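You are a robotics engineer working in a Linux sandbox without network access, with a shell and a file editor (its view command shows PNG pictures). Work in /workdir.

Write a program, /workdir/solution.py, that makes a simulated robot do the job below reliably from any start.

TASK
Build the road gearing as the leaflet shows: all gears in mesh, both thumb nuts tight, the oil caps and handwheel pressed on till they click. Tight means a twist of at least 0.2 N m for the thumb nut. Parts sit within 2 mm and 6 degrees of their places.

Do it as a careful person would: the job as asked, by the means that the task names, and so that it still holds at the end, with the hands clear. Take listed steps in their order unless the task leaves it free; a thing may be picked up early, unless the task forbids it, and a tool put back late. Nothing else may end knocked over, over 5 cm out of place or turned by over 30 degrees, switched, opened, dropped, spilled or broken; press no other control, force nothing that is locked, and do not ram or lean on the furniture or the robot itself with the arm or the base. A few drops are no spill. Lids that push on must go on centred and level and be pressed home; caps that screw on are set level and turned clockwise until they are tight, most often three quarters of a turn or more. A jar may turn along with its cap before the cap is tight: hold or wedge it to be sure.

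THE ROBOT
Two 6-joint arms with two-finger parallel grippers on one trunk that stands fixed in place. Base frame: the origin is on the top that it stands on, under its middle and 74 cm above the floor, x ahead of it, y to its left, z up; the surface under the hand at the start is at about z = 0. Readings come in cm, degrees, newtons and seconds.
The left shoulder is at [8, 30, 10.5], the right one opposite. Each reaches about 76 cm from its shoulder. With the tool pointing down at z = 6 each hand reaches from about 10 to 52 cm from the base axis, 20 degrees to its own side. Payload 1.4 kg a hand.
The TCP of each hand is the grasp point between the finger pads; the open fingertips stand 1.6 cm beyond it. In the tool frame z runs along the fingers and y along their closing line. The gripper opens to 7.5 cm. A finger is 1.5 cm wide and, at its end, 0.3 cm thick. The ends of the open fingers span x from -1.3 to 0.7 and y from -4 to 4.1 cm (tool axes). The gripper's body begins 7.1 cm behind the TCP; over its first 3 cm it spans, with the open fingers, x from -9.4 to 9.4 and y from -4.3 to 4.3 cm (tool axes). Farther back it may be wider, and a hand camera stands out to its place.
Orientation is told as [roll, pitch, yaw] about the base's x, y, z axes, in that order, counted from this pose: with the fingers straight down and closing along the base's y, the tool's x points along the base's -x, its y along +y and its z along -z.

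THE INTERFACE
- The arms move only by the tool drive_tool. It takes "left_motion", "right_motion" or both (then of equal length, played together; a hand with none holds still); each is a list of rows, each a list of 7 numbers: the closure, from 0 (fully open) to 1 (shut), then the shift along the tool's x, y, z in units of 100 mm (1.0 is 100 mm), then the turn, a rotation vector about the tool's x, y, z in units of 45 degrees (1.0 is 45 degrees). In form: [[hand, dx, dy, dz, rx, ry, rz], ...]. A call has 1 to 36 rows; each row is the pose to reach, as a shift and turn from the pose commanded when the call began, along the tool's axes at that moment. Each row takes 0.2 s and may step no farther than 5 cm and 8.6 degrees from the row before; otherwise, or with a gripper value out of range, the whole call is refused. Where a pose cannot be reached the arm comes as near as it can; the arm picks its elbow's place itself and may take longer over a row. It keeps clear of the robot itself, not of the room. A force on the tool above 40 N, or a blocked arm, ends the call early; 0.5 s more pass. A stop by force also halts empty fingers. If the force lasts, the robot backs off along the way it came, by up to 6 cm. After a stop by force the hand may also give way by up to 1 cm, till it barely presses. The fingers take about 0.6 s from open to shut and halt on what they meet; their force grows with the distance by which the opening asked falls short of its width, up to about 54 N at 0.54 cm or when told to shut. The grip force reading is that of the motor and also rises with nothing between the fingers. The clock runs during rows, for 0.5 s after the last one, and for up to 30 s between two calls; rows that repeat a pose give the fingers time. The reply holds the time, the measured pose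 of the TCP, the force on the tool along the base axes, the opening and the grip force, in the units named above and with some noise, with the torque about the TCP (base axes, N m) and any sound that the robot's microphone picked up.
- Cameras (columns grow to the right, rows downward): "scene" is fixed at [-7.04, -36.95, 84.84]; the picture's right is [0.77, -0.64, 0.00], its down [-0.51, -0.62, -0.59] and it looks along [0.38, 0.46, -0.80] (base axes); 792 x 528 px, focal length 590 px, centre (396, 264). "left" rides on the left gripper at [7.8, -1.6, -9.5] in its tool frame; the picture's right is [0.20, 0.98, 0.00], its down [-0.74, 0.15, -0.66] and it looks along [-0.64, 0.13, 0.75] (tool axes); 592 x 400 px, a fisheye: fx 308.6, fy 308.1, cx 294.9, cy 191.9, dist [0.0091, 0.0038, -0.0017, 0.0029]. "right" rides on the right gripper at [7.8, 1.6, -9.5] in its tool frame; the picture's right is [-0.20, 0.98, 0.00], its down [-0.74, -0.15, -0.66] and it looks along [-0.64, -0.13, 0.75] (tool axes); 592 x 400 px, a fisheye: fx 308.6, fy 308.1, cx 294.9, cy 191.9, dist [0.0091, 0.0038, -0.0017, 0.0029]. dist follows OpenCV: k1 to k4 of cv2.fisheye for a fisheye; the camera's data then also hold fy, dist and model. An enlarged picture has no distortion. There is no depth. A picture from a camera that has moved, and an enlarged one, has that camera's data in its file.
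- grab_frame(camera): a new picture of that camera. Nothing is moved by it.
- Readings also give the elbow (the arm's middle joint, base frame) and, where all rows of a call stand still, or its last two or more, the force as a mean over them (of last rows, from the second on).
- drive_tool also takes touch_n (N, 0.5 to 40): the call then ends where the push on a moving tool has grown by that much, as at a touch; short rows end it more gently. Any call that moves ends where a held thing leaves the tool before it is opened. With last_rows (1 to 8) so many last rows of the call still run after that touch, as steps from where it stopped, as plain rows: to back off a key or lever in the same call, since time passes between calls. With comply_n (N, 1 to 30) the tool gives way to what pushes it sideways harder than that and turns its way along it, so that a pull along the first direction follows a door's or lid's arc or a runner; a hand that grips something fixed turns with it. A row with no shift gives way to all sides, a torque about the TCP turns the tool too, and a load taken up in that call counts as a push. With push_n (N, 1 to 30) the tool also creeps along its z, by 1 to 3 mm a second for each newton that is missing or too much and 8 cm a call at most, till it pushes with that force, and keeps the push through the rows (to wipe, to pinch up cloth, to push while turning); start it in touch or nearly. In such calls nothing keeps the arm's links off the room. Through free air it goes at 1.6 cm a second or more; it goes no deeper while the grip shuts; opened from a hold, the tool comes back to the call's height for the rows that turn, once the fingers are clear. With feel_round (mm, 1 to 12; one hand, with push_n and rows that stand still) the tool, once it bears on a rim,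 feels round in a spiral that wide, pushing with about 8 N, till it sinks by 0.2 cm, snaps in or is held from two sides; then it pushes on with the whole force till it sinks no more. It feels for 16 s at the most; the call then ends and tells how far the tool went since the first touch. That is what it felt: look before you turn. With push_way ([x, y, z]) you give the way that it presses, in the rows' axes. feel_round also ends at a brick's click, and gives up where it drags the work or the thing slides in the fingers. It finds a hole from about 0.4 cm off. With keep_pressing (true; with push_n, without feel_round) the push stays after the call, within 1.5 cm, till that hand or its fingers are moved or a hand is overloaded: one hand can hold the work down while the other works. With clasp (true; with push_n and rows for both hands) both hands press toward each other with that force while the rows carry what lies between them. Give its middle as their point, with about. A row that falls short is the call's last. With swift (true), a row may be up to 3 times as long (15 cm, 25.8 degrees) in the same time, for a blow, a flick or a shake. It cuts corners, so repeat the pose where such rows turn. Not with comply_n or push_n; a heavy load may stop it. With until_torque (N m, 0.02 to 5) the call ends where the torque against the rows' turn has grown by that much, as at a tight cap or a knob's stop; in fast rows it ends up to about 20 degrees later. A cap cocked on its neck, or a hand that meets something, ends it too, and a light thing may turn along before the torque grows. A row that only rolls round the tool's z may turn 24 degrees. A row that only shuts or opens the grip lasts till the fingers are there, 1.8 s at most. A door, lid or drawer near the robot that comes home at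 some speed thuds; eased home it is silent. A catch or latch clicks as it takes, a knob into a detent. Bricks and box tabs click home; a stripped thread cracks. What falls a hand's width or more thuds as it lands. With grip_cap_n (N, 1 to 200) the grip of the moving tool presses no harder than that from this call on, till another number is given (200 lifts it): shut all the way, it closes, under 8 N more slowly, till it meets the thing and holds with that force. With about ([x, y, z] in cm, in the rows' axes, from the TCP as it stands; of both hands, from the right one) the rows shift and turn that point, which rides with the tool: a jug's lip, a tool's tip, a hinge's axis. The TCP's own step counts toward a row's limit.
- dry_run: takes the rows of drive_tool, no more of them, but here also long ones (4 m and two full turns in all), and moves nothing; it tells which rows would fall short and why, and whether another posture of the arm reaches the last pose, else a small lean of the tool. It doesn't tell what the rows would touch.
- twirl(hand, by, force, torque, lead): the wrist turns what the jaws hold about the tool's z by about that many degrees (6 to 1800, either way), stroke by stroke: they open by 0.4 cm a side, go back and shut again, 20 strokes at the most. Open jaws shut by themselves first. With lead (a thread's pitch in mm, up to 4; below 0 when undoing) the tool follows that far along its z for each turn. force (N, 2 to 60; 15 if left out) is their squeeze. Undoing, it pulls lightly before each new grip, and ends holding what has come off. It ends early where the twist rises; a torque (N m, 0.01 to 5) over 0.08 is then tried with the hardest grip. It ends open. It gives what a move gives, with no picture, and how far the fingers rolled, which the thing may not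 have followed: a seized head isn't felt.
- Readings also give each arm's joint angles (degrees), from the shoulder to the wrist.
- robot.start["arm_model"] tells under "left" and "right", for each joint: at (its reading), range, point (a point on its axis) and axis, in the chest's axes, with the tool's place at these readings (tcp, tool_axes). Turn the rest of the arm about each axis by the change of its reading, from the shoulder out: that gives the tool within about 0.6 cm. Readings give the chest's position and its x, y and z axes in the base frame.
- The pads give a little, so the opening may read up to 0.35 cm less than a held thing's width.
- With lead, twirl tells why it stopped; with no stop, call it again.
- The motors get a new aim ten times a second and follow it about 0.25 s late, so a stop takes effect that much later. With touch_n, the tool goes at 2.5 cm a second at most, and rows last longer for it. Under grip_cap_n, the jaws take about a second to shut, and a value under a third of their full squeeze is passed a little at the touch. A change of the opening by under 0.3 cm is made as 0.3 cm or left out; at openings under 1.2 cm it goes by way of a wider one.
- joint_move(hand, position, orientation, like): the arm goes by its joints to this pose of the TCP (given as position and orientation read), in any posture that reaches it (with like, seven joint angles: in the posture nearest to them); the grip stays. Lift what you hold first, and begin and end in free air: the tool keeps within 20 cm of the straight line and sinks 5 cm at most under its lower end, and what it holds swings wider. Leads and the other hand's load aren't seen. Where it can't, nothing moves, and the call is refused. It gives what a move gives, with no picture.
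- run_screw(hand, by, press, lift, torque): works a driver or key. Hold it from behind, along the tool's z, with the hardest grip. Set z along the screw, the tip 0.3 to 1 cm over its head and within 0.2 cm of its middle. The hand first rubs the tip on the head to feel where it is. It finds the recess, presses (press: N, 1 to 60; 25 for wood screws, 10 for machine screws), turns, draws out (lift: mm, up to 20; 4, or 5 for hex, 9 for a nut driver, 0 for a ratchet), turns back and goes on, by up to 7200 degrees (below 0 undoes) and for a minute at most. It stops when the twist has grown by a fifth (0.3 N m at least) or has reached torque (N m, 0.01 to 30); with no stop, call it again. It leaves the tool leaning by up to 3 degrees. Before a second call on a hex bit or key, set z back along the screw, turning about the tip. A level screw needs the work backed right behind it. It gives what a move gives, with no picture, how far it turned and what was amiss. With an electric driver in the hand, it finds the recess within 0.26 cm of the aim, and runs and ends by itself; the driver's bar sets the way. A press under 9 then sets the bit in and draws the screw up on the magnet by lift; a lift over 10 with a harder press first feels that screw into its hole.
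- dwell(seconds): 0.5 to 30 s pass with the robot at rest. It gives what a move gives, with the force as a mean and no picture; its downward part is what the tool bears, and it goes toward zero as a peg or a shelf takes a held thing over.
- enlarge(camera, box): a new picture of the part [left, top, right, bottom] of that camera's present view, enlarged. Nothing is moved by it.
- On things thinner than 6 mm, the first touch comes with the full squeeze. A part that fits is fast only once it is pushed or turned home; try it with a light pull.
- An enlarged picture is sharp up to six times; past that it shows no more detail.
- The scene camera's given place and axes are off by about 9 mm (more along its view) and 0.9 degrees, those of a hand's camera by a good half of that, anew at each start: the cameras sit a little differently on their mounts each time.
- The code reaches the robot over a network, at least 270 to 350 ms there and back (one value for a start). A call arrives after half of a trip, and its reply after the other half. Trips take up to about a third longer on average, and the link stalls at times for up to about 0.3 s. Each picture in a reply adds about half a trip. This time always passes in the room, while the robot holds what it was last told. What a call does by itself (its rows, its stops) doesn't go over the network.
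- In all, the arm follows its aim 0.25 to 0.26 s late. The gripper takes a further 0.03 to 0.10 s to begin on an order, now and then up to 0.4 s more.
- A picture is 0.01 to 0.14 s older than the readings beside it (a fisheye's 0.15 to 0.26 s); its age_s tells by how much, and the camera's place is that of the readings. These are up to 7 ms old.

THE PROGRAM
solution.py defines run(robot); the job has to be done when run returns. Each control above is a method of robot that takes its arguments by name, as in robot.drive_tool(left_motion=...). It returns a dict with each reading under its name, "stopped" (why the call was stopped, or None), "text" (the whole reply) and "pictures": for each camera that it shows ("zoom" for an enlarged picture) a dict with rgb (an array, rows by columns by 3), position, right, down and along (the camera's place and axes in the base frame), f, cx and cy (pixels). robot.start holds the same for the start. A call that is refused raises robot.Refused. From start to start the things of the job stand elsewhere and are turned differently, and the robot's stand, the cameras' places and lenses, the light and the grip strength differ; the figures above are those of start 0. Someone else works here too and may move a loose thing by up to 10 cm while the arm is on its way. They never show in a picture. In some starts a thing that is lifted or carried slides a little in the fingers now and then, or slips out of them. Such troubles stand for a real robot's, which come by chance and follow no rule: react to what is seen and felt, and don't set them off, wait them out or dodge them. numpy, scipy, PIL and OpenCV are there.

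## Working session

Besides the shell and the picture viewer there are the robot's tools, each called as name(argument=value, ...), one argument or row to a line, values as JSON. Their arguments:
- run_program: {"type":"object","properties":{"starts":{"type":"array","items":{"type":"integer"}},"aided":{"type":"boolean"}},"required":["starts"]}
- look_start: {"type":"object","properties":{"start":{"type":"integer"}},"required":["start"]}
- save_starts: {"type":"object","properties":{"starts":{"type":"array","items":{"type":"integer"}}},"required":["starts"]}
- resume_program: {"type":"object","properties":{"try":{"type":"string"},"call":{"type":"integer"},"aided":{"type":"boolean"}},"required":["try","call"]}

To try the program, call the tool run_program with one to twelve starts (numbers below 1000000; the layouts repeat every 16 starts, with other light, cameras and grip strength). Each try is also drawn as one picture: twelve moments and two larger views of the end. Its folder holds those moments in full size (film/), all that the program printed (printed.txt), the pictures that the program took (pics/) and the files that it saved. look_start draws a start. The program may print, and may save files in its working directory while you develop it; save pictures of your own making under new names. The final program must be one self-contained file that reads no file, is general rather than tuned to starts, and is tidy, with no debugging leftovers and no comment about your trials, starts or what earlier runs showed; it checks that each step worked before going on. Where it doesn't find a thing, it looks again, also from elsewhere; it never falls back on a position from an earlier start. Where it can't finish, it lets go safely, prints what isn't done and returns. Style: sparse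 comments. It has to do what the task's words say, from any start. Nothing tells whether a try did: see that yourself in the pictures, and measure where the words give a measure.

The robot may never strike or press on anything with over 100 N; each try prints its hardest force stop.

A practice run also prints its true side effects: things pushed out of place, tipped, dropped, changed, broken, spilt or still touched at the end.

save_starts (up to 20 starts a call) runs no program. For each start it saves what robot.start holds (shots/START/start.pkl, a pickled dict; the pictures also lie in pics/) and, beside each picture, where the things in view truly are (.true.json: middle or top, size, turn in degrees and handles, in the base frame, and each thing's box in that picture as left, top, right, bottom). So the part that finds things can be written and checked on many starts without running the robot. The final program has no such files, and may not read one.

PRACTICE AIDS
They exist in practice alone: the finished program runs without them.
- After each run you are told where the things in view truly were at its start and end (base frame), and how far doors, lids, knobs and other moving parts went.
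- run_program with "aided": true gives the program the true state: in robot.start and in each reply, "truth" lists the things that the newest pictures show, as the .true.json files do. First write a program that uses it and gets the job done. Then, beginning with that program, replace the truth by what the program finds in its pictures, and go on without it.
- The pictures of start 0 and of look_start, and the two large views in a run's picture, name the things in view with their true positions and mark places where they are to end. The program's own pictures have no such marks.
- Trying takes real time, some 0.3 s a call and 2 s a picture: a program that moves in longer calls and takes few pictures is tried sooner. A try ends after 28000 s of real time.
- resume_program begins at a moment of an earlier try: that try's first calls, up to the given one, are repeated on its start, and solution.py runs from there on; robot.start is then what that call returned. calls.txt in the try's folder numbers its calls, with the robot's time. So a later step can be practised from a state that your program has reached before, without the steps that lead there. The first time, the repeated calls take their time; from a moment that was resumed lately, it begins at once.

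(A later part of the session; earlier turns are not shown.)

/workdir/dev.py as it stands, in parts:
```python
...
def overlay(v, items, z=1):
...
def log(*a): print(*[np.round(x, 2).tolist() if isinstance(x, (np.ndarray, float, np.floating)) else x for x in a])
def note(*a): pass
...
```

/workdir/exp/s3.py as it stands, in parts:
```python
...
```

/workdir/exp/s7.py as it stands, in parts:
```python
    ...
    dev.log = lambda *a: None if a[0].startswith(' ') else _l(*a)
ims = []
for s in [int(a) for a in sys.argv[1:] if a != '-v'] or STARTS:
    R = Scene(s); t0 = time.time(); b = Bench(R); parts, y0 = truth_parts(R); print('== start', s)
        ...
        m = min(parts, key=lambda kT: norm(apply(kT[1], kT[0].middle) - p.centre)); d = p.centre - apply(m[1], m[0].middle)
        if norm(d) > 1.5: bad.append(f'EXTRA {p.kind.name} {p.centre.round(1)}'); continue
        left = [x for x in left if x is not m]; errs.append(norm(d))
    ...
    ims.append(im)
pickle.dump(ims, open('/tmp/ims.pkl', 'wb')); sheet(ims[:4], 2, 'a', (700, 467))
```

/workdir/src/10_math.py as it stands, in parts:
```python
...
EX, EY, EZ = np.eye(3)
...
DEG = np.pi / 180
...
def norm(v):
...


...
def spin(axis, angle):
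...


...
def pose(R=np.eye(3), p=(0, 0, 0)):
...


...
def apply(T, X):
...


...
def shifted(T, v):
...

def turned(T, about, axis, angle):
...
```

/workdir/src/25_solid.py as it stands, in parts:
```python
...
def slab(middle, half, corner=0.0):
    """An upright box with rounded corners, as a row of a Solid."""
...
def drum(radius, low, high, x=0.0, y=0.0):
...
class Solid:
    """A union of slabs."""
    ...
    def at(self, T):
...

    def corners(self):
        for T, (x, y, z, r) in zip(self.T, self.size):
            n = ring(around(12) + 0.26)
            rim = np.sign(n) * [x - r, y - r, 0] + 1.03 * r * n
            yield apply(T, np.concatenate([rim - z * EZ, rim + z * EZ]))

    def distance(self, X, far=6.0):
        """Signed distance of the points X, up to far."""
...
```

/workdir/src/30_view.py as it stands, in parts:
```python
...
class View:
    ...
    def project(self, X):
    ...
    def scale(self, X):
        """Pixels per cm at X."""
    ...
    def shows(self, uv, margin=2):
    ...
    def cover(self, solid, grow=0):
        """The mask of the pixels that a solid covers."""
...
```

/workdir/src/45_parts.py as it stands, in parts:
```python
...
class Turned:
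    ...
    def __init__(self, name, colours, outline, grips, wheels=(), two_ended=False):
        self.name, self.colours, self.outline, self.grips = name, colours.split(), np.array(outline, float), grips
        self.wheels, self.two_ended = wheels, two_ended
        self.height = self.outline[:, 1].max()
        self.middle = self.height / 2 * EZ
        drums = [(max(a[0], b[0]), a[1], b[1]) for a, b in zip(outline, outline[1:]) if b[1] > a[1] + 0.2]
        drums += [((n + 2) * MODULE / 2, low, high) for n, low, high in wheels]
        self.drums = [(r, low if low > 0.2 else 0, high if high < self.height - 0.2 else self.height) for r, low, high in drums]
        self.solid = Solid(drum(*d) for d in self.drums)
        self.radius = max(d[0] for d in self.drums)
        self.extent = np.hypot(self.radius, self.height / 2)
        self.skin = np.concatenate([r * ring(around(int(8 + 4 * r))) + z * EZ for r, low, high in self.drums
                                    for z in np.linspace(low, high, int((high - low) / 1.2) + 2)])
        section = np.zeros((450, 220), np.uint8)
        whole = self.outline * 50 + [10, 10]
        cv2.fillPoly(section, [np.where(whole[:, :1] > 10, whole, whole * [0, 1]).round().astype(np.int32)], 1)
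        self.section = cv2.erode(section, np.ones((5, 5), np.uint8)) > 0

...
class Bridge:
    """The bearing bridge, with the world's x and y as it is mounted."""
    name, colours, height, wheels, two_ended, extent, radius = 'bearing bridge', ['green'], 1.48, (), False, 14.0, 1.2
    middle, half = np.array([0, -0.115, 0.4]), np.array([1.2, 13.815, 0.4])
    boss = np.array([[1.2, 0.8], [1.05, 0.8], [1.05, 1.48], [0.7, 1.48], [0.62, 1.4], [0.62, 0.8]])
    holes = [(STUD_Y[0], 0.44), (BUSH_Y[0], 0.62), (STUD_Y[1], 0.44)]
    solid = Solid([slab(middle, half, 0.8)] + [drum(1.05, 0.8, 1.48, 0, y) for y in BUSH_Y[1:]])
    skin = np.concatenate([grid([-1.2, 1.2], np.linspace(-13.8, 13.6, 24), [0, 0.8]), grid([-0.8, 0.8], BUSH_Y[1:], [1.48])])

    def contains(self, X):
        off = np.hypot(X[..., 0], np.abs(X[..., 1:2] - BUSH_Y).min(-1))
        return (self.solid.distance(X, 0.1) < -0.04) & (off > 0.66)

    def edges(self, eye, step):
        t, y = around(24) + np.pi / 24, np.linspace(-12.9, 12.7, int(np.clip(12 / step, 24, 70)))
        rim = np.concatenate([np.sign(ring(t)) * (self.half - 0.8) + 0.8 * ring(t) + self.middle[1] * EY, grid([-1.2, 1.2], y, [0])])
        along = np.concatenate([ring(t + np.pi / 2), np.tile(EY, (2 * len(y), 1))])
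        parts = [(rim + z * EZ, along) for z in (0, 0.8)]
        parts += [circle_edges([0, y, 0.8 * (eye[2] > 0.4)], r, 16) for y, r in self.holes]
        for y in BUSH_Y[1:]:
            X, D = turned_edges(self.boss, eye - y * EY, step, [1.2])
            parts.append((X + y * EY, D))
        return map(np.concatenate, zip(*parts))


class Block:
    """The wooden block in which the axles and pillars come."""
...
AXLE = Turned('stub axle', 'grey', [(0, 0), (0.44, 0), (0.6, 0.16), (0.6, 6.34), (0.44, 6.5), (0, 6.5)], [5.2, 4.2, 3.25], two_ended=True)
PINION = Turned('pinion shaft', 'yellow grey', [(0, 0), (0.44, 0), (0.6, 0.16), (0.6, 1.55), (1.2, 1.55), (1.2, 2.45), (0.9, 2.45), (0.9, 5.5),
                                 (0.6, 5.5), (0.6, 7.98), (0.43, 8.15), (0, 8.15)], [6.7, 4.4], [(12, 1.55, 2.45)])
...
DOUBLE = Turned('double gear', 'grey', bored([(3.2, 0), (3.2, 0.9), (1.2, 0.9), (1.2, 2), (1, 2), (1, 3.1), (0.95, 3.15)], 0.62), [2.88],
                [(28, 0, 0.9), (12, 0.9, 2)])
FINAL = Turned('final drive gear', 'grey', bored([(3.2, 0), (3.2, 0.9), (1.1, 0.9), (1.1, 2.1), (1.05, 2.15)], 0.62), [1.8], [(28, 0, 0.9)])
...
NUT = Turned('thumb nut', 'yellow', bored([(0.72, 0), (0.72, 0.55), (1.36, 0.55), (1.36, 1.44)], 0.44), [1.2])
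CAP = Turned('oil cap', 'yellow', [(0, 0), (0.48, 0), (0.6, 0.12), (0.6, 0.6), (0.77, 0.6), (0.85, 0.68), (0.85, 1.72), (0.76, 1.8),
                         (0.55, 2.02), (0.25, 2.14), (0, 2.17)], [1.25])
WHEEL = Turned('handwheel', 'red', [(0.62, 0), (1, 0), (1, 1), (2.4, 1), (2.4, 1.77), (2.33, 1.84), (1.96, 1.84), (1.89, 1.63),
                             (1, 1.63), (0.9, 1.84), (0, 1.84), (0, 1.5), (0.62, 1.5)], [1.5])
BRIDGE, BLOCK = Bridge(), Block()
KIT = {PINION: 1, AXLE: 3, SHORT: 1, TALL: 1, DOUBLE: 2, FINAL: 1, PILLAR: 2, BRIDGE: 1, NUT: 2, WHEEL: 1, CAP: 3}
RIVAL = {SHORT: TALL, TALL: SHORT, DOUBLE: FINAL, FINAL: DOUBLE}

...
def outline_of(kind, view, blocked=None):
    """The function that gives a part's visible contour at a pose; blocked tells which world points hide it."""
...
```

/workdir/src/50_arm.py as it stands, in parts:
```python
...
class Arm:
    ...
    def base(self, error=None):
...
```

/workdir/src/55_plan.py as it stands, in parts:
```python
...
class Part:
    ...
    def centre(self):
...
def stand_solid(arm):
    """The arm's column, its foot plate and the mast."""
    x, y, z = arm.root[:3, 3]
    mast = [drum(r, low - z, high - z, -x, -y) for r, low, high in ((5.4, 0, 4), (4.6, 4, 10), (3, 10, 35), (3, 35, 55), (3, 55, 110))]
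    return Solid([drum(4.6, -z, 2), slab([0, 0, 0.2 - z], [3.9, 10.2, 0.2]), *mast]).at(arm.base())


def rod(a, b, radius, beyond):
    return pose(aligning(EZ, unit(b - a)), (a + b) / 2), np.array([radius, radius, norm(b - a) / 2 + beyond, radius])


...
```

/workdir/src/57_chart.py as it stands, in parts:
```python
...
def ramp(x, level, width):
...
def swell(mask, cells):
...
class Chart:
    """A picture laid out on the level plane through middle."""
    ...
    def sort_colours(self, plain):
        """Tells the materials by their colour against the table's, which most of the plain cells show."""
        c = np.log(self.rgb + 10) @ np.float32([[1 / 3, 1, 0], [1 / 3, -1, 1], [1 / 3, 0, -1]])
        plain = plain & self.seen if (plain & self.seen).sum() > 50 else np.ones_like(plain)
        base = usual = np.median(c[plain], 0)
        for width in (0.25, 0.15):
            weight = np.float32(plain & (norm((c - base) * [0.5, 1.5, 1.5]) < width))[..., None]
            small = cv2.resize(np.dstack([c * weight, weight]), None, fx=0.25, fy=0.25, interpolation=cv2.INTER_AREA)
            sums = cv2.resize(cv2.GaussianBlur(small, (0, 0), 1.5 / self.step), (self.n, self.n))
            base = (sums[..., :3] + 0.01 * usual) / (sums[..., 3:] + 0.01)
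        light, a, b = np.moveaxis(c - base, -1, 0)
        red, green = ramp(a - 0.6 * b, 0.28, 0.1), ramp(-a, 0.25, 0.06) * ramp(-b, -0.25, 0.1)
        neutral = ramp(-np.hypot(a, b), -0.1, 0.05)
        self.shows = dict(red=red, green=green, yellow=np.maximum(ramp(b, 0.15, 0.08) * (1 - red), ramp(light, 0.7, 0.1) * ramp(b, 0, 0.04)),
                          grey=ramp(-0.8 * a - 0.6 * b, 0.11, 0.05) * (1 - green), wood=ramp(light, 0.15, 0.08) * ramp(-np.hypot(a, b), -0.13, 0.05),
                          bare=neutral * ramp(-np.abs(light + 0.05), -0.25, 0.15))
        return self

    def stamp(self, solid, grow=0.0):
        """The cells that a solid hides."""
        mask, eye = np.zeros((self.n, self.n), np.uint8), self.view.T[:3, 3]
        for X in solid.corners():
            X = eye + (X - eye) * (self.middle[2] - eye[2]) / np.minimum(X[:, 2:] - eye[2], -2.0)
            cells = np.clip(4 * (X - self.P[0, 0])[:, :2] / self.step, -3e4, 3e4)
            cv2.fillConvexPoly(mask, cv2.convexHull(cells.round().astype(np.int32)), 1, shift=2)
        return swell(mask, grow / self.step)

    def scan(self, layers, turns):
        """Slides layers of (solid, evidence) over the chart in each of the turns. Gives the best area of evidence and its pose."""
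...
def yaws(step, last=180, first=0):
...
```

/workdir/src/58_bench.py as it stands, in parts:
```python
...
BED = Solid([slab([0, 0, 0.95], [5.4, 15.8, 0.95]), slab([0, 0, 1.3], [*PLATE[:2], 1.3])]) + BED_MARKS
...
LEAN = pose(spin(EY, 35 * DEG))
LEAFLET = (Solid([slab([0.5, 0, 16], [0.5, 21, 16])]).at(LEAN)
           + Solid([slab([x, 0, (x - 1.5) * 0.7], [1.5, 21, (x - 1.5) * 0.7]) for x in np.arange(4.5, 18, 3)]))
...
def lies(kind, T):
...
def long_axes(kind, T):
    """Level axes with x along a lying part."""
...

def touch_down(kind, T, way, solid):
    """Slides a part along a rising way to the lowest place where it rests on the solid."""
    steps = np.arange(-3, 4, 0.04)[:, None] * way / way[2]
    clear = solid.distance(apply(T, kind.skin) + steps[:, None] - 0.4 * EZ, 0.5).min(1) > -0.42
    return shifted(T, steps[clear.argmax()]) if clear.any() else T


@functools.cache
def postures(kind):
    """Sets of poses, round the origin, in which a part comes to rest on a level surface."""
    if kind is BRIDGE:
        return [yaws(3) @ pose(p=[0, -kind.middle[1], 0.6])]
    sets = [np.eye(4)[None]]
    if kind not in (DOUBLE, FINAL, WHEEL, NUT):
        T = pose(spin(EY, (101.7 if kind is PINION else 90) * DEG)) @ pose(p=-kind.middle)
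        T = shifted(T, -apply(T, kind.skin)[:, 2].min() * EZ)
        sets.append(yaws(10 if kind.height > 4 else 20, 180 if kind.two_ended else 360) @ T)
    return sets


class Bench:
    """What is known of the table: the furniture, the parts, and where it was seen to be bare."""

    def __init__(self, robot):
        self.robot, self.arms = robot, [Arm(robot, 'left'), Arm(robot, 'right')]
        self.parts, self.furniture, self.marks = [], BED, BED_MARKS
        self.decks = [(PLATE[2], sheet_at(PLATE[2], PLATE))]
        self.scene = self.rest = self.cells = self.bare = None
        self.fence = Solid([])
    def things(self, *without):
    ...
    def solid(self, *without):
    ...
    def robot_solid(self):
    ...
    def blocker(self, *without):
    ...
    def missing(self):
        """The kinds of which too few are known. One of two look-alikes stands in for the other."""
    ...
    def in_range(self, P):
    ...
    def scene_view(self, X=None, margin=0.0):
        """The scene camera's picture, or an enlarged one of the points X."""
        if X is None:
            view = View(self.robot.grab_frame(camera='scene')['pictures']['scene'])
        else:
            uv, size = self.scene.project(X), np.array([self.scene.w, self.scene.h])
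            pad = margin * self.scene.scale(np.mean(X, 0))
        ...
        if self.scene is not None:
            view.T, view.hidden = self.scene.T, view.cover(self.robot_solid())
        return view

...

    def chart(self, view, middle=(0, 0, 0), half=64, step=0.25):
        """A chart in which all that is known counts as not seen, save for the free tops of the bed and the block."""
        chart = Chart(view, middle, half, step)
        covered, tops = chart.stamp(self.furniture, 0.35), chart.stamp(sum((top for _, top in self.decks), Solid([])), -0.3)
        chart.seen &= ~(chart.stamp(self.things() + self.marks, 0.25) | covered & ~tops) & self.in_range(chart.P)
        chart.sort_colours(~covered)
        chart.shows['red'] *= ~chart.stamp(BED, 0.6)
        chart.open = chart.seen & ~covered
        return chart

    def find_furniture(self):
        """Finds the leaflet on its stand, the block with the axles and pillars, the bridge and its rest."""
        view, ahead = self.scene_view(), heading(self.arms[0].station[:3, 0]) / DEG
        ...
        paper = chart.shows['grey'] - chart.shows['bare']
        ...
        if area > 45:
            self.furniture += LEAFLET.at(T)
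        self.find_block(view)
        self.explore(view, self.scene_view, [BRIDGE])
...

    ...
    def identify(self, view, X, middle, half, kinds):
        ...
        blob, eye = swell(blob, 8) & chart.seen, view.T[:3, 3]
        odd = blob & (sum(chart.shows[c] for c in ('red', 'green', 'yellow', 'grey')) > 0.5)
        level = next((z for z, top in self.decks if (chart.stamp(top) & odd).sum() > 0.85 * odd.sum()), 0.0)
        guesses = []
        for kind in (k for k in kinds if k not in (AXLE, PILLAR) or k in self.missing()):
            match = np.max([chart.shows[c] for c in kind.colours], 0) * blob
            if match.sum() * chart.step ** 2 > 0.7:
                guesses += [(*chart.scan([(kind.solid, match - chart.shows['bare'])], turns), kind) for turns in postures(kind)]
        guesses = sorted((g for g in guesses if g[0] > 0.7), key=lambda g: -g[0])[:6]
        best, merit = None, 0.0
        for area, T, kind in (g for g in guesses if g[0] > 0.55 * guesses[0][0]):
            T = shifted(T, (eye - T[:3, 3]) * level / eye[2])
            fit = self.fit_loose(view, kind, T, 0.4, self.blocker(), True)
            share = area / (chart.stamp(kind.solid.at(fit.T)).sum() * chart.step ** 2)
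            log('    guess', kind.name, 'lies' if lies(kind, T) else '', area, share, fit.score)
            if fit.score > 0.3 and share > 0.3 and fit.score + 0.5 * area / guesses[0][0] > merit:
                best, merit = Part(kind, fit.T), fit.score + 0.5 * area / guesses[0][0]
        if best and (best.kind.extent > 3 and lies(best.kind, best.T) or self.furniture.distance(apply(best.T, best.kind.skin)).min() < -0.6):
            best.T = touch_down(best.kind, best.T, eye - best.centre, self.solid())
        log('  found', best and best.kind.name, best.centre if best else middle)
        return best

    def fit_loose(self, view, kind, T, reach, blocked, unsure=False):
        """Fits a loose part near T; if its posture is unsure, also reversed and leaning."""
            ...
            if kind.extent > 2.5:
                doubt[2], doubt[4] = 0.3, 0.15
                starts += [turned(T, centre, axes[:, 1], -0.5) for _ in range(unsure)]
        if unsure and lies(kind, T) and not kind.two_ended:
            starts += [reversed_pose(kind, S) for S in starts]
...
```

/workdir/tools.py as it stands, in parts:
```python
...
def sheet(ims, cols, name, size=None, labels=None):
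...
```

View /workdir/v/a.png

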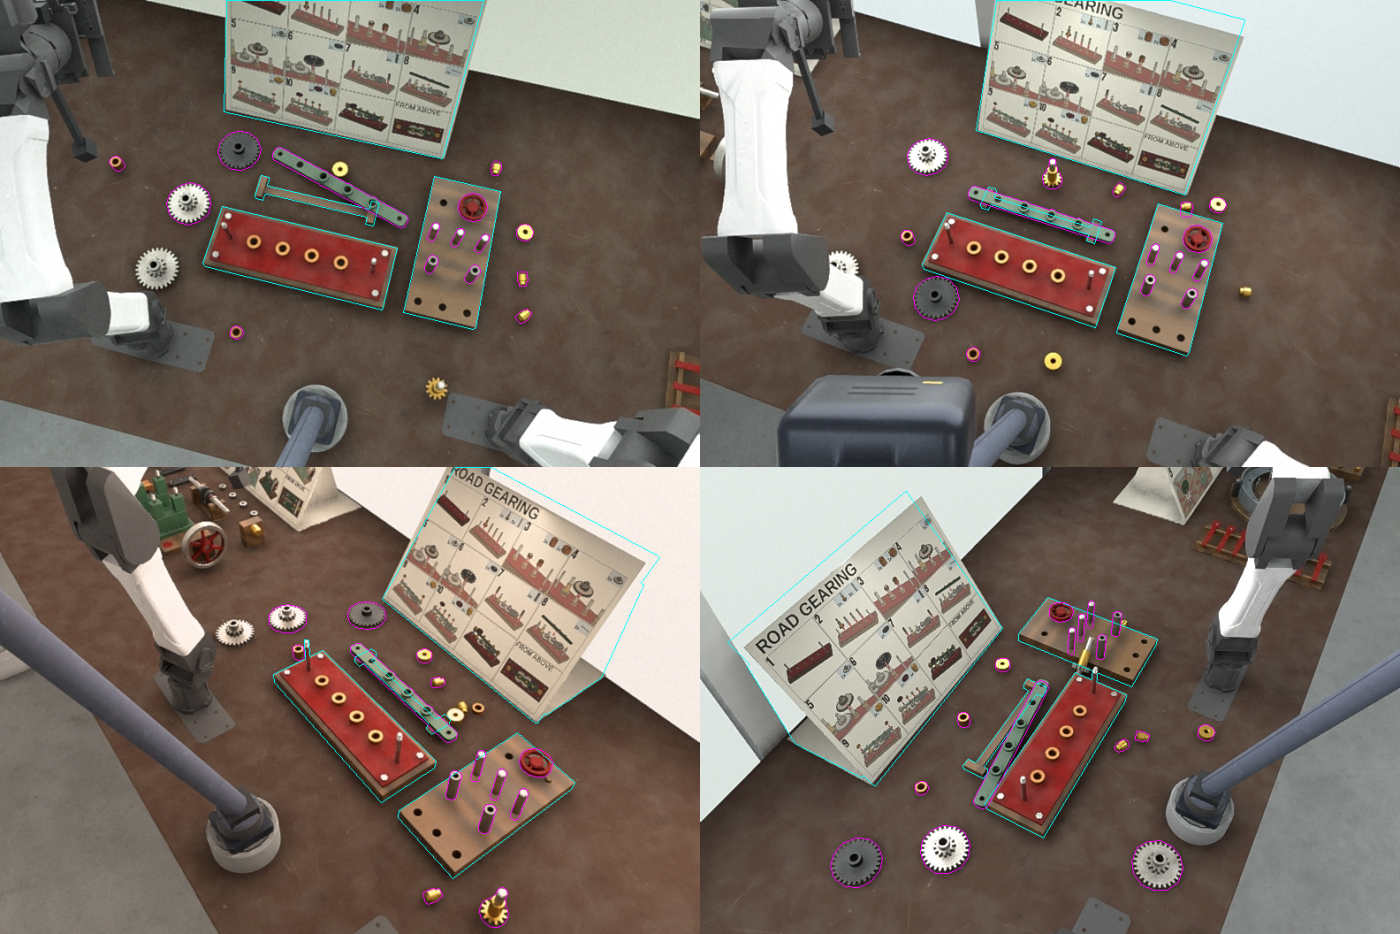

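```bash
cd /workdir && python3 - <<'EOF'
p='src/58_bench.py'; s=open(p).read()
s=s.replace("            view.T, view.hidden = self.scene.T, view.cover(self.robot_solid())\n","            view.T = self.scene.T\n            view.hidden = view.cover(self.robot_solid(), 0.8 * view.scale(0 * EZ))\n")
s=s.replace("slab([0.5, 0, 16], [0.5, 21, 16])","slab([0.5, 0, 15], [0.5, 21, 15])")
a=s.index("    def chart(self"); b=s.index("    def find_furniture")
s=s[:a]+'''    def chart(self, view, middle=(0, 0, 0), half=64, step=0.25):
        """A chart of what a view shows beside the known things."""
        chart = Chart(view, middle, half, step)
        covered = chart.stamp(self.furniture, 0.35)
        chart.seen &= ~chart.stamp(self.things() + self.marks, 0.25) & self.in_range(chart.P)
        chart.sort_colours(~covered)
        chart.open = chart.seen & ~covered
        chart.shows['red'] *= ~chart.stamp(BED, 0.6)
        chart.shows['yellow'] *= np.where(covered, chart.shows['gold'], 1)
        return chart

'''+s[b:]
s=s.replace("            self.furniture += LEAFLET.at(T)\n","            self.furniture, self.marks = self.furniture + LEAFLET.at(T), self.marks + LEAFLET.at(T)\n")
a=s.index("        guesses = []\n"); b=s.index("        if best and (best.kind")
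s=s[:a]+'''        guesses = []
        for kind in (k for k in kinds if k not in (AXLE, PILLAR) or k in self.missing()):
            match = np.max([chart.shows[c] for c in kind.colours], 0) * blob
            for turns in postures(kind) if match.sum() * chart.step ** 2 > 0.7 else ():
                area, T = chart.scan([(kind.solid, match - chart.shows['bare'] * chart.open)], turns)
                share = area / (chart.stamp(kind.solid.at(T)).sum() * chart.step ** 2)
                guesses += [(share * np.sqrt(area), T, kind)] if share > 0.3 else []
        guesses = sorted(guesses, key=lambda g: -g[0])[:6]
        best, merit = None, 0.0
        for weight, T, kind in (g for g in guesses if g[0] > 0.5 * guesses[0][0]):
            fit = self.fit_loose(view, kind, shifted(T, (eye - T[:3, 3]) * level / eye[2]), 0.4, self.blocker(), True)
            log('    guess', kind.name, 'lies' if lies(kind, T) else '', weight, fit.score)
            if fit.score > 0.3 and fit.score + 0.4 * weight / guesses[0][0] > merit:
                best, merit = Part(kind, fit.T), fit.score + 0.4 * weight / guesses[0][0]
'''+s[b:]
s=s.replace("        log('  found', best and best.kind.name, best.centre if best else middle)\n","        log('  found', best and best.kind.name, best.centre if best else middle)\n        note('identify', chart, best, guesses)\n")
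open(p,'w').write(s)
p='src/57_chart.py'; s=open(p).read()
a=s.index("        self.shows = dict(red=red"); b=s.index("    def stamp")
s=s[:a]+'''        self.shows = dict(red=red, green=green, yellow=ramp(b, 0.15, 0.08) * (1 - red), bright=ramp(light, 0.7, 0.15) * (1 - green),
                          gold=ramp(b + 0.25 * light, 0.3, 0.08) * ramp(light, -0.2, 0.2),
                          grey=ramp(-0.8 * a - 0.6 * b, 0.11, 0.05) * (1 - green),
                          wood=ramp(light, 0.15, 0.08) * ramp(-np.hypot(a, b), -0.13, 0.05),
                          bare=ramp(-np.hypot(a, b), -0.1, 0.05) * ramp(-np.abs(light + 0.05), -0.25, 0.15))

'''+s[b:]
s=s.replace("        neutral = ramp(-np.hypot(a, b), -0.1, 0.05)\n","")
open(p,'w').write(s)
p='src/45_parts.py'; s=open(p).read()
s=s.replace("'yellow'","'yellow bright'").replace("'yellow grey'","'yellow grey bright'")
open(p,'w').write(s)
p='exp/s7.py'; s=open(p).read()
s=s.replace("ims = []\n","""ims = []; fails = []
import dev
def nt(tag, chart, best, guesses):
    if best is None and guesses or '-all' in sys.argv and best:
        col = dict(red=(255, 0, 0), green=(0, 255, 0), yellow=(255, 255, 0), grey=(120, 160, 255), bright=(120, 120, 120), bare=(50, 50, 50))
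        im = sum(chart.shows[k][..., None] * np.array(c) for k, c in col.items()).clip(0, 255); im[~chart.seen] = (60, 0, 60)
        fails.append(np.hstack([cv2.resize(x.astype(np.uint8), (175, 175)) for x in (chart.rgb, im)])); labels.append(f'{s} {chart.middle[:2].round()}')
dev.note = nt; labels = []
""",1).replace("if a != '-v'","if a[0] != '-'").replace("pickle.dump(ims","if fails: sheet(fails[:24], 4, 'b', None, labels)\npickle.dump(ims")
s=s.replace("bad.append(f'EXTRA {p.kind.name} {p.centre.round(1)}'); continue","bad += [f'EXTRA {p.kind.name} {p.centre.round(1)}'] * (p.kind not in (WHEEL, CAP) or sum(x.kind is p.kind for x in b.parts) > KIT[p.kind]); continue")
open(p,'w').write(s)
EOF
timeout 550 ./py exp/s7.py | grep -v "^block\|^rest" | cut -c1-420
```

```text
== start 0
  err [0.1  0.81] ['bearing bridge off [ 0.29  0.4  -0.64] z-axis [ 0.03 -0.01  1.  ]'] not found [('pinion shaft', array([ 30., -29.,   4.]))] missing ['pinion shaft'] zooms 17 s 6
== start 1
  err [0.08 0.89] ['bearing bridge off [-0.09  0.1   0.88] z-axis [0.04 0.03 1.  ]', 'EXTRA tall spacer [-15.8 -27.5   1. ]'] not found [('pinion shaft', array([-16., -27.,   4.]))] missing ['pinion shaft'] zooms 16 s 6
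== start 2
  err [0.06 0.69] ['bearing bridge off [ 0.25  0.08 -0.64] z-axis [ 0.04 -0.01  1.  ]'] not found [('pinion shaft', array([ -1., -37.,   4.]))] missing ['pinion shaft'] zooms 17 s 7
== start 3
  err [0.11 0.29] ['EXTRA short spacer [-24.4  -4.4   1. ]'] not found [('pinion shaft', array([18.,  0.,  4.])), ('tall spacer', array([-1., 21.,  1.])), ('double gear', array([-11.,  30.,   2.])), ('double gear', array([16., 25.,  2.])), ('final drive gear', array([-10.,  12.,   1.])), ('bearing bridge', array([11., -0.,  2.])), ('thumb nut', array([-14., -11.,   1.])), ('oil cap', array([ 21., -12.,   1.])), ('oil
== start 4
  err [0.07 0.7 ] ['bearing bridge off [ 0.22 -0.17 -0.64] z-axis [0.03 0.01 1.  ]'] not found [('pinion shaft', array([ 23., -36.,   4.]))] missing ['pinion shaft'] zooms 18 s 6
== start 5
  err [0.08 1.07] ['bearing bridge off [ 0.39  0.69 -0.72] z-axis [ 0.02 -0.01  1.  ]'] not found [('pinion shaft', array([ -3., -37.,   4.])), ('thumb nut', array([-20., -15.,   1.])), ('oil cap', array([-10., -18.,   1.]))] missing ['pinion shaft', 'thumb nut'] zooms 19 s 8
== start 6
  err [0.1  0.65] ['bearing bridge off [ 0.02 -0.26  0.59] z-axis [ 0.02 -0.04  1.  ]', 'EXTRA short spacer [-9.8  3.5  1. ]', 'oil cap off [-0.37  0.38  0.19] z-axis [-0.  0.  1.]', 'pinion shaft off [0.01 0.06 0.14] z-axis [-0.93 -0.3  -0.21]'] not found [] missing ['oil cap'] zooms 17 s 7
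== start 7
  err [0.11 0.93] ['bearing bridge off [ 0.37  0.53 -0.68] z-axis [ 0.01 -0.01  1.  ]', 'EXTRA oil cap [ -9.2 -31.8   0.9]', 'EXTRA oil cap [ -4.3 -38.3   1.1]'] not found [('pinion shaft', array([ -5., -39.,   4.]))] missing ['pinion shaft'] zooms 15 s 7
== start 10
  err [0.45 0.68] ['bearing bridge off [-0.22  0.35  0.54] z-axis [ 0.44 -0.04  0.9 ]', 'WRONG short spacer for oil cap', 'handwheel off [ 0.    0.52 -0.03] z-axis [-0.  0.  1.]'] not found [('pinion shaft', array([-14.,  -4.,   4.])), ('tall spacer', array([ 13., -18.,   1.])), ('double gear', array([-15.,   6.,   2.])), ('oil cap', array([-12., -27.,   1.]))] missing ['pinion shaft', 'double gear', 'oil cap'] zooms
== start 11
  err [0.09 1.26] ['bearing bridge off [ 0.25 -0.09  0.17] z-axis [0.05 0.01 1.  ]', 'WRONG short spacer for pinion shaft'] not found [] missing ['pinion shaft'] zooms 16 s 7
== start 14
  err [0.11 0.72] ['bearing bridge off [ 0.24 -0.23 -0.64] z-axis [0.03 0.01 1.  ]', 'pinion shaft off [0.05 0.01 0.2 ] z-axis [-0.97  0.04 -0.23]'] not found [('short spacer', array([  3., -18.,   0.]))] missing ['short spacer'] zooms 19 s 9
== start 15
  err [0.08 0.4 ] ['bearing bridge off [ 0.08 -0.07  0.39] z-axis [0.06 0.03 1.  ]'] not found [('pinion shaft', array([  5., -19.,   3.])), ('thumb nut', array([-21., -15.,   1.]))] missing ['pinion shaft', 'thumb nut'] zooms 15 s 7
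```

View /workdir/v/b.png

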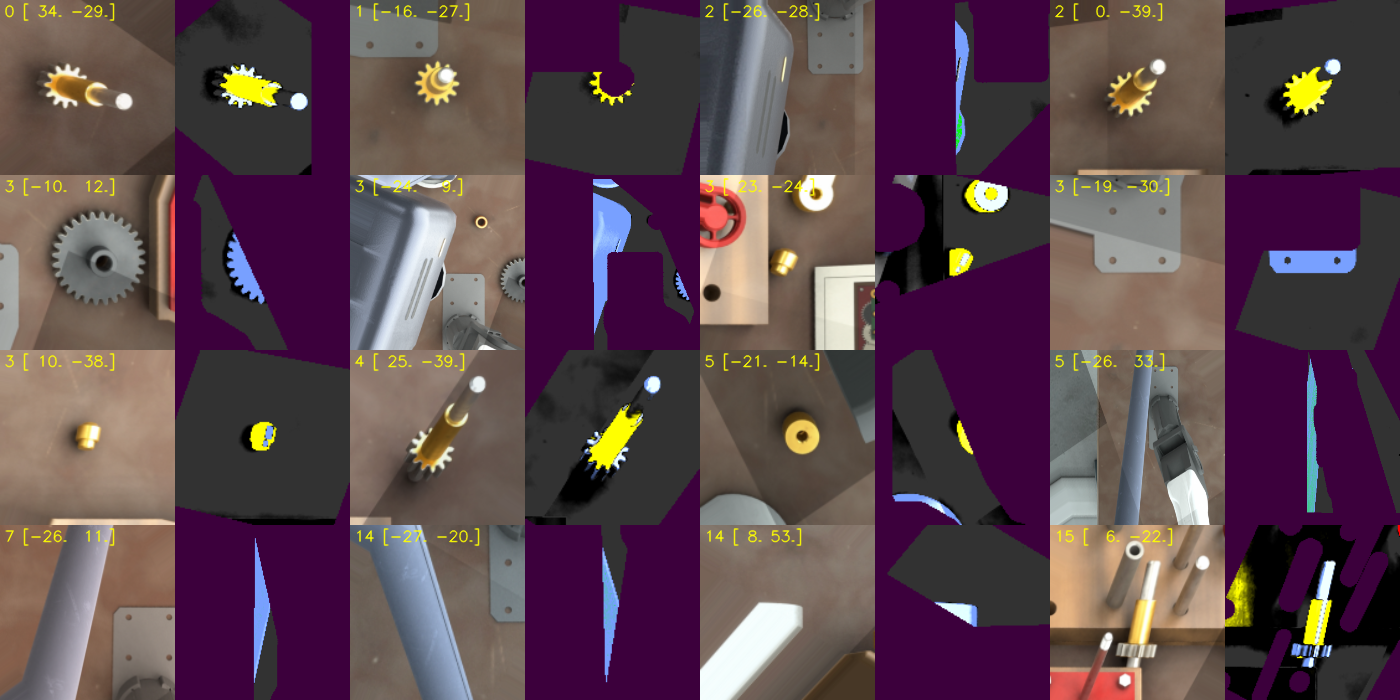

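```bash
cd /workdir && python3 - <<'EOF'
p='src/55_plan.py'; s=open(p).read()
a=s.index("    mast = [drum("); b=s.index("def rod(")
s=s[:a]+'''    mast = Solid([drum(5.4, 0, 4), drum(4.6, 4, 10), rod(np.array([1, 0, 5.0]), np.array([-16, 0, 70.0]), 2.8, 0), slab([-12, 0, 68], [4, 6, 4])])
    return (Solid([drum(4.6, -z, 2), slab([0, 0, 0.2 - z], [3.9, 10.2, 0.2])]) + mast.at(pose(p=[-x, -y, -z]))).at(arm.base())


'''+s[b:]
open(p,'w').write(s)
p='src/25_solid.py'; s=open(p).read()
s=s.replace('''    def corners(self):''','''    def widened(self, by):
        return Solid(zip(self.T, np.maximum(self.size + by * np.array([1, 1, 0, 1]), 0)))

    def corners(self):''')
open(p,'w').write(s)
p='src/45_parts.py'; s=open(p).read()
s=s.replace("np.linspace(-13.8, 13.6, 24), [0, 0.8])","np.linspace(-13.8, 13.6, 44), [0, 0.8])")
s=s.replace("BRIDGE, BLOCK = Bridge(), Block()\n","BRIDGE, BLOCK = Bridge(), Block()\nPINION.matt = Solid([drum(1.5, 1.55, 2.45), drum(0.9, 2.45, 5.5), drum(0.45, 8.05, 8.15)])\n")
s=s.replace("        self.solid = Solid(drum(*d) for d in self.drums)\n","        self.solid = self.matt = Solid(drum(*d) for d in self.drums)\n")
s=s.replace("    solid = Solid([slab(middle, half, 0.8)]","    solid = matt = Solid([slab(middle, half, 0.8)]")
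open(p,'w').write(s)
p='src/58_bench.py'; s=open(p).read()
s=s.replace("solid.distance(apply(T, kind.skin) + steps[:, None] - 0.4 * EZ, 0.5).min(1) > -0.42","solid.widened(-0.35).distance(apply(T, kind.skin) + steps[:, None], 0.5).min(1) > -0.02")
s=s.replace("chart.scan([(kind.solid, match","chart.scan([(kind.matt, match").replace("share = area / (chart.stamp(kind.solid.at(T)).sum() * chart.step ** 2)\n                guesses += [(share * np.sqrt(area), T, kind)] if share > 0.3 else []",
"stamp = chart.stamp(kind.matt.at(T))\n                share = area / (stamp.sum() * chart.step ** 2)\n                guesses += [(share * np.sqrt(area), T, kind)] if share > 0.3 and view.shows(view.project(chart.P[stamp])).mean() > 0.8 else []")
s=s.replace("            log('    guess', kind.name, 'lies' if lies(kind, T) else '', weight, fit.score)\n","            log('    guess', kind.name, 'lies' if lies(kind, T) else '', weight, fit.score)\n            note('guess', view, kind, fit)\n")
open(p,'w').write(s)
p='exp/s7.py'; s=open(p).read()
s=s.replace("def nt(tag, chart, best, guesses):\n","""W = [float(x) for a in sys.argv if a.startswith('-w') for x in a[2:].split(',')]; gs = []; gl = []
def nt(tag, chart, best, guesses):
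    if tag == 'guess':
        v, kind, fit = chart, best, guesses; c = apply(fit.T, kind.middle)
        if any(norm(c[:2] - w) < 2.5 for w in np.reshape(W, (-1, 2))):
            im = overlay(v, [apply(fit.T, outline_of(kind, v)(fit.T).X)]); u = v.project(c).astype(int); r = int(v.scale(c) * max(2.2, kind.extent + .5))
            gs.append(cv2.resize(im[max(u[1] - r, 0):u[1] + r, max(u[0] - r, 0):u[0] + r], (230, 230))); gl.append(f'{kind.name[:9]} {fit.score:.2f}'); sheet(gs[-24:], 6, 'c', None, gl[-24:])
        return
""")
open(p,'w').write(s)
EOF
timeout 550 ./py exp/s7.py -w9.3,-38,-9.7,3.4,5,-20 | grep -v "^block\|^rest" | cut -c1-380
```

```text
== start 0
  err [0.1  0.24] ['bearing bridge off [-0.12 -0.04  0.16] z-axis [ 0.03 -0.01  1.  ]'] not found [('pinion shaft', array([ 30., -29.,   4.]))] missing ['pinion shaft'] zooms 17 s 8
== start 1
  err [0.08 0.85] ['bearing bridge off [-0.07  0.1   0.84] z-axis [0.04 0.03 1.  ]', 'EXTRA tall spacer [-15.8 -27.5   1. ]'] not found [('pinion shaft', array([-16., -27.,   4.]))] missing ['pinion shaft'] zooms 16 s 7
== start 2
  err [0.07 0.23] ['bearing bridge off [-0.14  0.09  0.16] z-axis [ 0.04 -0.01  1.  ]'] not found [('pinion shaft', array([ -1., -37.,   4.]))] missing ['pinion shaft'] zooms 16 s 7
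== start 3
  err [0.09 0.21] ['bearing bridge off [-0.13  0.07  0.15] z-axis [ 0.02 -0.01  1.  ]'] not found [('double gear', array([-11.,  30.,   2.]))] missing ['double gear', 'oil cap'] zooms 18 s 7
== start 4
  err [0.07 0.3 ] ['bearing bridge off [-0.15  0.21  0.16] z-axis [0.03 0.01 1.  ]'] not found [('pinion shaft', array([ 23., -36.,   4.]))] missing ['pinion shaft'] zooms 18 s 8
== start 5
  err [0.08 0.31] ['bearing bridge off [-0.09 -0.02  0.08] z-axis [ 0.02 -0.01  1.  ]'] not found [('pinion shaft', array([ -3., -37.,   4.])), ('thumb nut', array([-20., -15.,   1.])), ('oil cap', array([-10., -18.,   1.]))] missing ['pinion shaft', 'thumb nut'] zooms 19 s 7
== start 6
  err [0.1  1.01] ['bearing bridge off [-0.17 -0.07  0.99] z-axis [ 0.02 -0.04  1.  ]', 'EXTRA short spacer [-9.8  3.5  1. ]', 'oil cap off [-0.37  0.38  0.19] z-axis [-0.  0.  1.]', 'pinion shaft off [0.02 0.04 0.1 ] z-axis [-0.94 -0.29 -0.19]'] not found [] missing ['oil cap'] zooms 17 s 8
== start 7
  err [0.11 0.29] ['bearing bridge off [-0.15 -0.02  0.12] z-axis [ 0.01 -0.01  1.  ]', 'EXTRA oil cap [ -9.2 -31.8   0.9]', 'EXTRA oil cap [ -4.3 -38.3   1.1]'] not found [('pinion shaft', array([ -5., -39.,   4.]))] missing ['pinion shaft'] zooms 14 s 8
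== start 10
  err [0.45 0.68] ['bearing bridge off [-0.22  0.35  0.54] z-axis [ 0.44 -0.04  0.9 ]', 'WRONG short spacer for oil cap', 'handwheel off [ 0.    0.52 -0.03] z-axis [-0.  0.  1.]'] not found [('pinion shaft', array([-14.,  -4.,   4.])), ('tall spacer', array([ 13., -18.,   1.])), ('double gear', array([-15.,   6.,   2.])), ('oil cap', array([-12., -27.,   1.]))] missing ['pinion
== start 11
  err [0.09 1.34] ['bearing bridge off [-0.26  0.51  1.21] z-axis [0.05 0.01 1.  ]', 'pinion shaft off [ 0.   -0.04  0.02] z-axis [-0.14  0.97 -0.18]'] not found [('oil cap', array([-12., -32.,   1.]))] missing ['oil cap'] zooms 16 s 8
== start 14
  err [0.11 0.32] ['bearing bridge off [-0.13  0.24  0.16] z-axis [0.03 0.01 1.  ]', 'pinion shaft off [0.05 0.01 0.2 ] z-axis [-0.97  0.04 -0.23]'] not found [('short spacer', array([  3., -18.,   0.]))] missing ['short spacer'] zooms 18 s 8
== start 15
  err [0.08 1.03] ['bearing bridge off [-0.15  0.26  0.99] z-axis [0.06 0.03 1.  ]'] not found [('pinion shaft', array([  5., -19.,   3.]))] missing ['pinion shaft'] zooms 16 s 8
```

View /workdir/v/c.png

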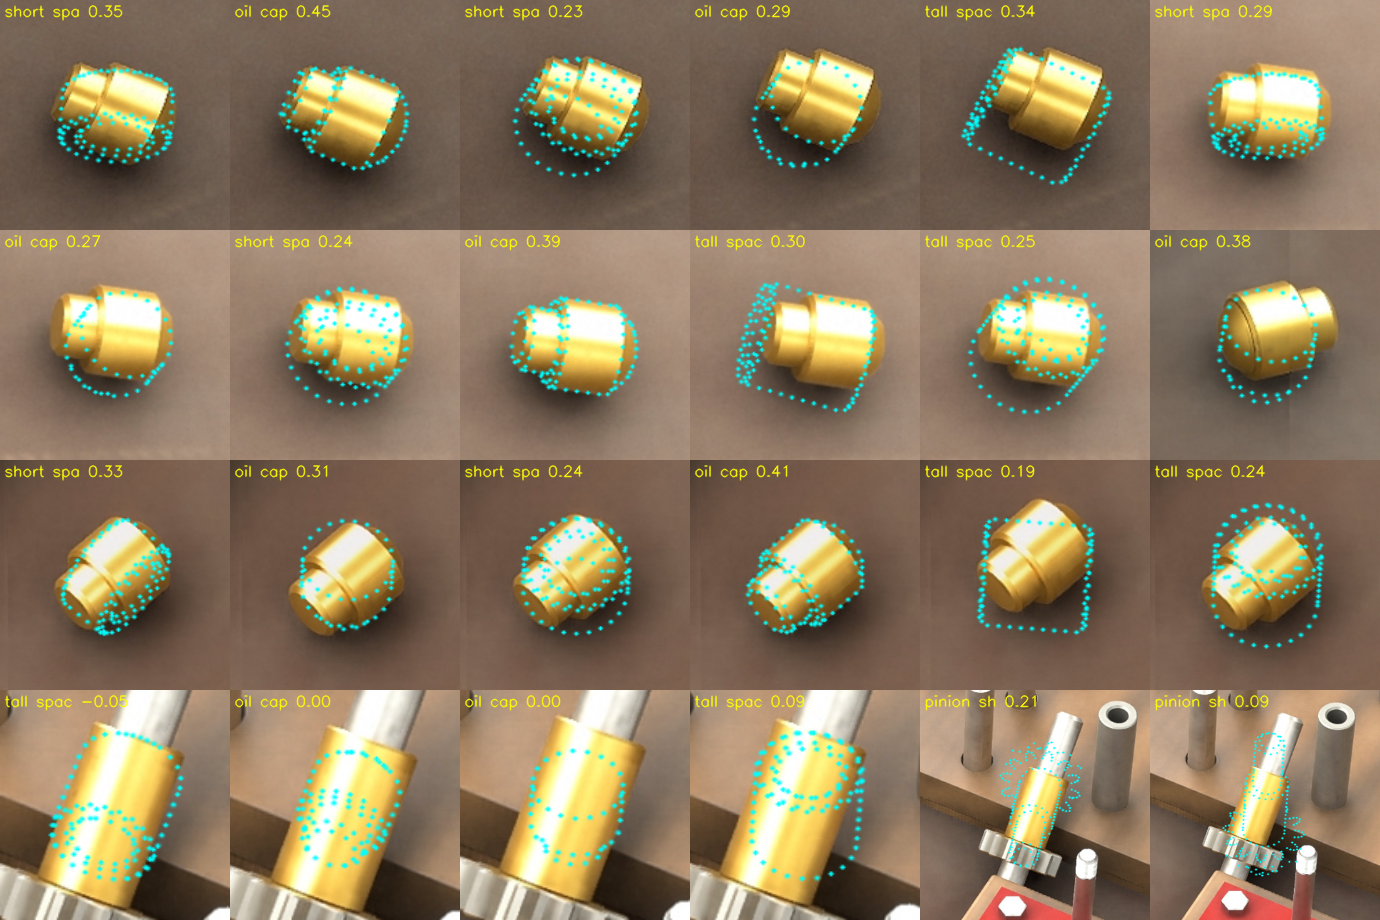

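```bash
cd /workdir && python3 - <<'EOF'
p='src/58_bench.py'; s=open(p).read()
a=s.index("def touch_down"); b=s.index("class Bench")
s=s[:a]+'''def touch_down(kind, T, way, solid):
    """Slides a part along a rising way, and tips a long one, to the lowest pose in which it rests on the solid."""
    steps, solid, best = np.arange(-3, 4, 0.05)[:, None] * way / way[2], solid.widened(-0.35), (np.inf, T)
    for drop in np.arange(-1.0, 1.01, 0.2) if lies(kind, T) and kind.extent > 3 else [0.0]:
        S = turned(T, apply(T, kind.middle), long_axes(kind, T)[:, 1], drop / kind.extent)
        clear = solid.distance(apply(S, kind.skin) + steps[:, None], 0.5).min(1) > -0.02
        if clear.any():
            best = min(best, (steps[clear.argmax(), 2] + 0.1 * abs(drop), shifted(S, steps[clear.argmax()])), key=lambda b: b[0])
    return best[1]


@functools.cache
def postures(kind):
    """Sets of poses, round the origin, in which a part may come to rest."""
    if kind is BRIDGE:
        return [yaws(3) @ pose(p=[0, -kind.middle[1], 0.6])]
    sets = [np.eye(4)[None]]
    for tilt in (101.7, 70) if kind is PINION else () if kind in (DOUBLE, FINAL, WHEEL, NUT) else (90,):
        T = pose(spin(EY, tilt * DEG)) @ pose(p=-kind.middle)
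        T = shifted(T, -apply(T, kind.skin)[:, 2].min() * EZ)
        sets.append(yaws(10 if kind.height > 4 else 20, 180 if kind.two_ended else 360) @ T)
    return sets


'''+s[b:]
a=s.index("        guesses = []\n"); b=s.index("        if best and (best.kind")
s=s[:a]+'''        kinds = [k for k in kinds if k not in (AXLE, PILLAR) or k in self.missing()]
        matches = {k: np.max([chart.shows[c] for c in k.colours], 0) * blob for k in kinds}
        plain, guesses = chart.shows['bare'] * chart.open, []

        def likeness(kind, T):
            """How well the part's outline at T holds its colours in and keeps them out."""
            inner, whole = chart.stamp(kind.matt.at(T)), chart.stamp(kind.solid.at(T), 0.1)
            if not inner.any() or view.shows(view.project(chart.P[inner])).mean() < 0.8:
                return 0.0
            lit = matches[kind] * (1 - chart.shows['yellow'] + chart.shows['gold']).clip(0, 1)
            return float(((matches[kind] - plain)[inner].sum() - 1.5 * lit[swell(whole, 5) & ~whole].sum()) / inner.sum())
        for kind in (k for k in kinds if matches[k].sum() * chart.step ** 2 > 0.7):
            for turns in postures(kind):
                area, T = chart.scan([(kind.matt, matches[kind] - plain)], turns)
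                guesses.append((likeness(kind, T) + 0.1 * np.log(max(area, 0.1)), shifted(T, (eye - T[:3, 3]) * level / eye[2]), kind))
        guesses = sorted((g for g in guesses if g[0] > 0.3), key=lambda g: -g[0])[:6]
        best, merit = None, 0.5
        for weight, T, kind in (g for g in guesses if g[0] > guesses[0][0] - 0.4):
            fit = self.fit_loose(view, kind, T, 0.4, self.blocker(), True)
            like = likeness(kind, fit.T)
            log('    guess', kind.name, 'lies' if lies(kind, T) else '', weight, fit.score, like)
            note('guess', view, kind, fit)
            if fit.score > 0.28 and fit.score + 0.5 * like > merit:
                best, merit = Part(kind, fit.T), fit.score + 0.5 * like
'''+s[b:]
s=s.replace('''                doubt[2], doubt[4] = 0.3, 0.15
                starts += [turned(T, centre, axes[:, 1], -0.5) for _ in range(unsure)]
''','''                span[4], doubt[2], doubt[4] = 0.2 * unsure, 0.3, 0.15
''')
s=s.replace("log('  found', best and best.kind.name, best.centre if best else middle)","log('  found', best and best.kind.name, best.centre if best else middle, merit)")
open(p,'w').write(s)
EOF
timeout 550 ./py exp/s7.py -v > /tmp/o.txt; grep -v "^block\|^rest\|guess\|found [A-Za-z]" /tmp/o.txt | cut -c1-380; grep "^  found [a-z]" /tmp/o.txt | awk '{print $2, $NF}' | sort | awk '{a[$1]=a[$1] " " $2} END {for (k in a) print k, a[k]}'
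```

```text
== start 0
  err [0.1  0.24] ['bearing bridge off [-0.05  0.04  0.02] z-axis [0.03 0.   1.  ]'] not found [] missing [] zooms 16 s 8
== start 1
  err [0.09 0.8 ] ['bearing bridge off [-0.05  0.11  0.79] z-axis [0.04 0.04 1.  ]'] not found [] missing [] zooms 16 s 7
== start 2
  err [0.07 0.16] ['bearing bridge off [-0.11  0.09  0.09] z-axis [0.04 0.   1.  ]'] not found [] missing [] zooms 16 s 7
== start 3
  err [0.09 0.19] ['bearing bridge off [-0.1   0.08  0.08] z-axis [0.02 0.   1.  ]'] not found [('double gear', array([-11.,  30.,   2.]))] missing ['double gear', 'oil cap'] zooms 18 s 7
== start 4
  err [0.07 0.33] ['bearing bridge off [-0.1   0.15  0.04] z-axis [ 0.03 -0.    1.  ]'] not found [] missing [] zooms 17 s 7
== start 5
  err [0.08 0.31] ['bearing bridge off [-0.09 -0.02  0.08] z-axis [ 0.02 -0.01  1.  ]'] not found [('thumb nut', array([-20., -15.,   1.])), ('oil cap', array([-10., -18.,   1.]))] missing ['thumb nut', 'oil cap'] zooms 19 s 8
== start 6
  err [0.1  0.93] ['bearing bridge off [-0.13 -0.11  0.91] z-axis [ 0.02 -0.06  1.  ]', 'EXTRA short spacer [-9.8  3.5  1. ]', 'oil cap off [-0.37  0.38  0.19] z-axis [-0.  0.  1.]', 'pinion shaft off [0.01 0.05 0.12] z-axis [-0.94 -0.29 -0.19]'] not found [] missing ['oil cap'] zooms 17 s 8
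== start 7
  err [0.11 0.29] ['bearing bridge off [-0.11  0.02  0.06] z-axis [0.01 0.   1.  ]'] not found [('pinion shaft', array([ -5., -39.,   4.]))] missing ['pinion shaft'] zooms 14 s 9
== start 10
  err [0.46 0.69] ['bearing bridge off [-0.23  0.34  0.55] z-axis [ 0.44 -0.04  0.9 ]', 'handwheel off [ 0.    0.52 -0.03] z-axis [-0.  0.  1.]'] not found [('pinion shaft', array([-14.,  -4.,   4.])), ('tall spacer', array([ 13., -18.,   1.])), ('double gear', array([-15.,   6.,   2.])), ('oil cap', array([  3., -18.,   1.])), ('oil cap', array([-12., -27.,   1.]))] missing ['
== start 11
  err [0.09 0.93] ['bearing bridge off [-0.09  0.31  0.87] z-axis [0.05 0.06 1.  ]', 'pinion shaft off [-0.01  0.    0.04] z-axis [-0.14  0.97 -0.21]'] not found [('oil cap', array([-12., -32.,   1.]))] missing ['oil cap'] zooms 15 s 8
== start 14
  err [0.11 0.24] ['bearing bridge off [-0.1   0.2   0.09] z-axis [ 0.03 -0.    1.  ]', 'pinion shaft off [ 0.07 -0.06  0.09] z-axis [-0.98  0.03 -0.19]'] not found [('short spacer', array([  3., -18.,   0.]))] missing ['short spacer'] zooms 18 s 8
== start 15
  err [0.08 0.76] ['bearing bridge off [-0.06  0.13  0.75] z-axis [0.05 0.06 1.  ]', 'pinion shaft off [ 0.14 -0.22 -0.35] z-axis [ 0.06 -0.9   0.43]'] not found [] missing ['oil cap'] zooms 16 s 7
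pinion  0.78 0.84 0.86 0.9 0.93 0.94 0.95 0.97 0.99 1.04
oil  0.65 0.66 0.68 0.69 0.72 0.79 0.8 0.83 0.84 0.85 0.85 0.85 0.86 0.87 0.88 0.89 0.9 0.91 0.91 0.92 0.93 0.93 0.93 0.93 0.94 0.94 0.95 0.96 0.97
tall  1.04 1.08 1.09 1.09 1.1 1.1 1.12 1.13 1.13 1.14 1.14
handwheel  0.98 1.02 1.02 1.02 1.03 1.03 1.04 1.04 1.04 1.06 1.06 1.08
final  0.94 0.94 0.96 0.97 0.98 0.98 0.99 0.99 0.99 1.01 1.01 1.01
thumb  0.98 1.01 1.02 1.11 1.13 1.13 1.13 1.14 1.15 1.15 1.16 1.16 1.17 1.17 1.17 1.18 1.18 1.19 1.19 1.21 1.21 1.22 1.22
short  0.77 1.02 1.02 1.02 1.03 1.05 1.06 1.06 1.06 1.1 1.11 1.12
bearing  0.92 0.94 0.97 1.01 1.02 1.05 1.06 1.07 1.07 1.07 1.07 1.08
double  0.82 0.93 0.95 0.95 0.95 0.95 0.97 0.98 0.98 0.99 1.0 1.0 1.01 1.01 1.01 1.01 1.01 1.02 1.02 1.02 1.03 1.03
```

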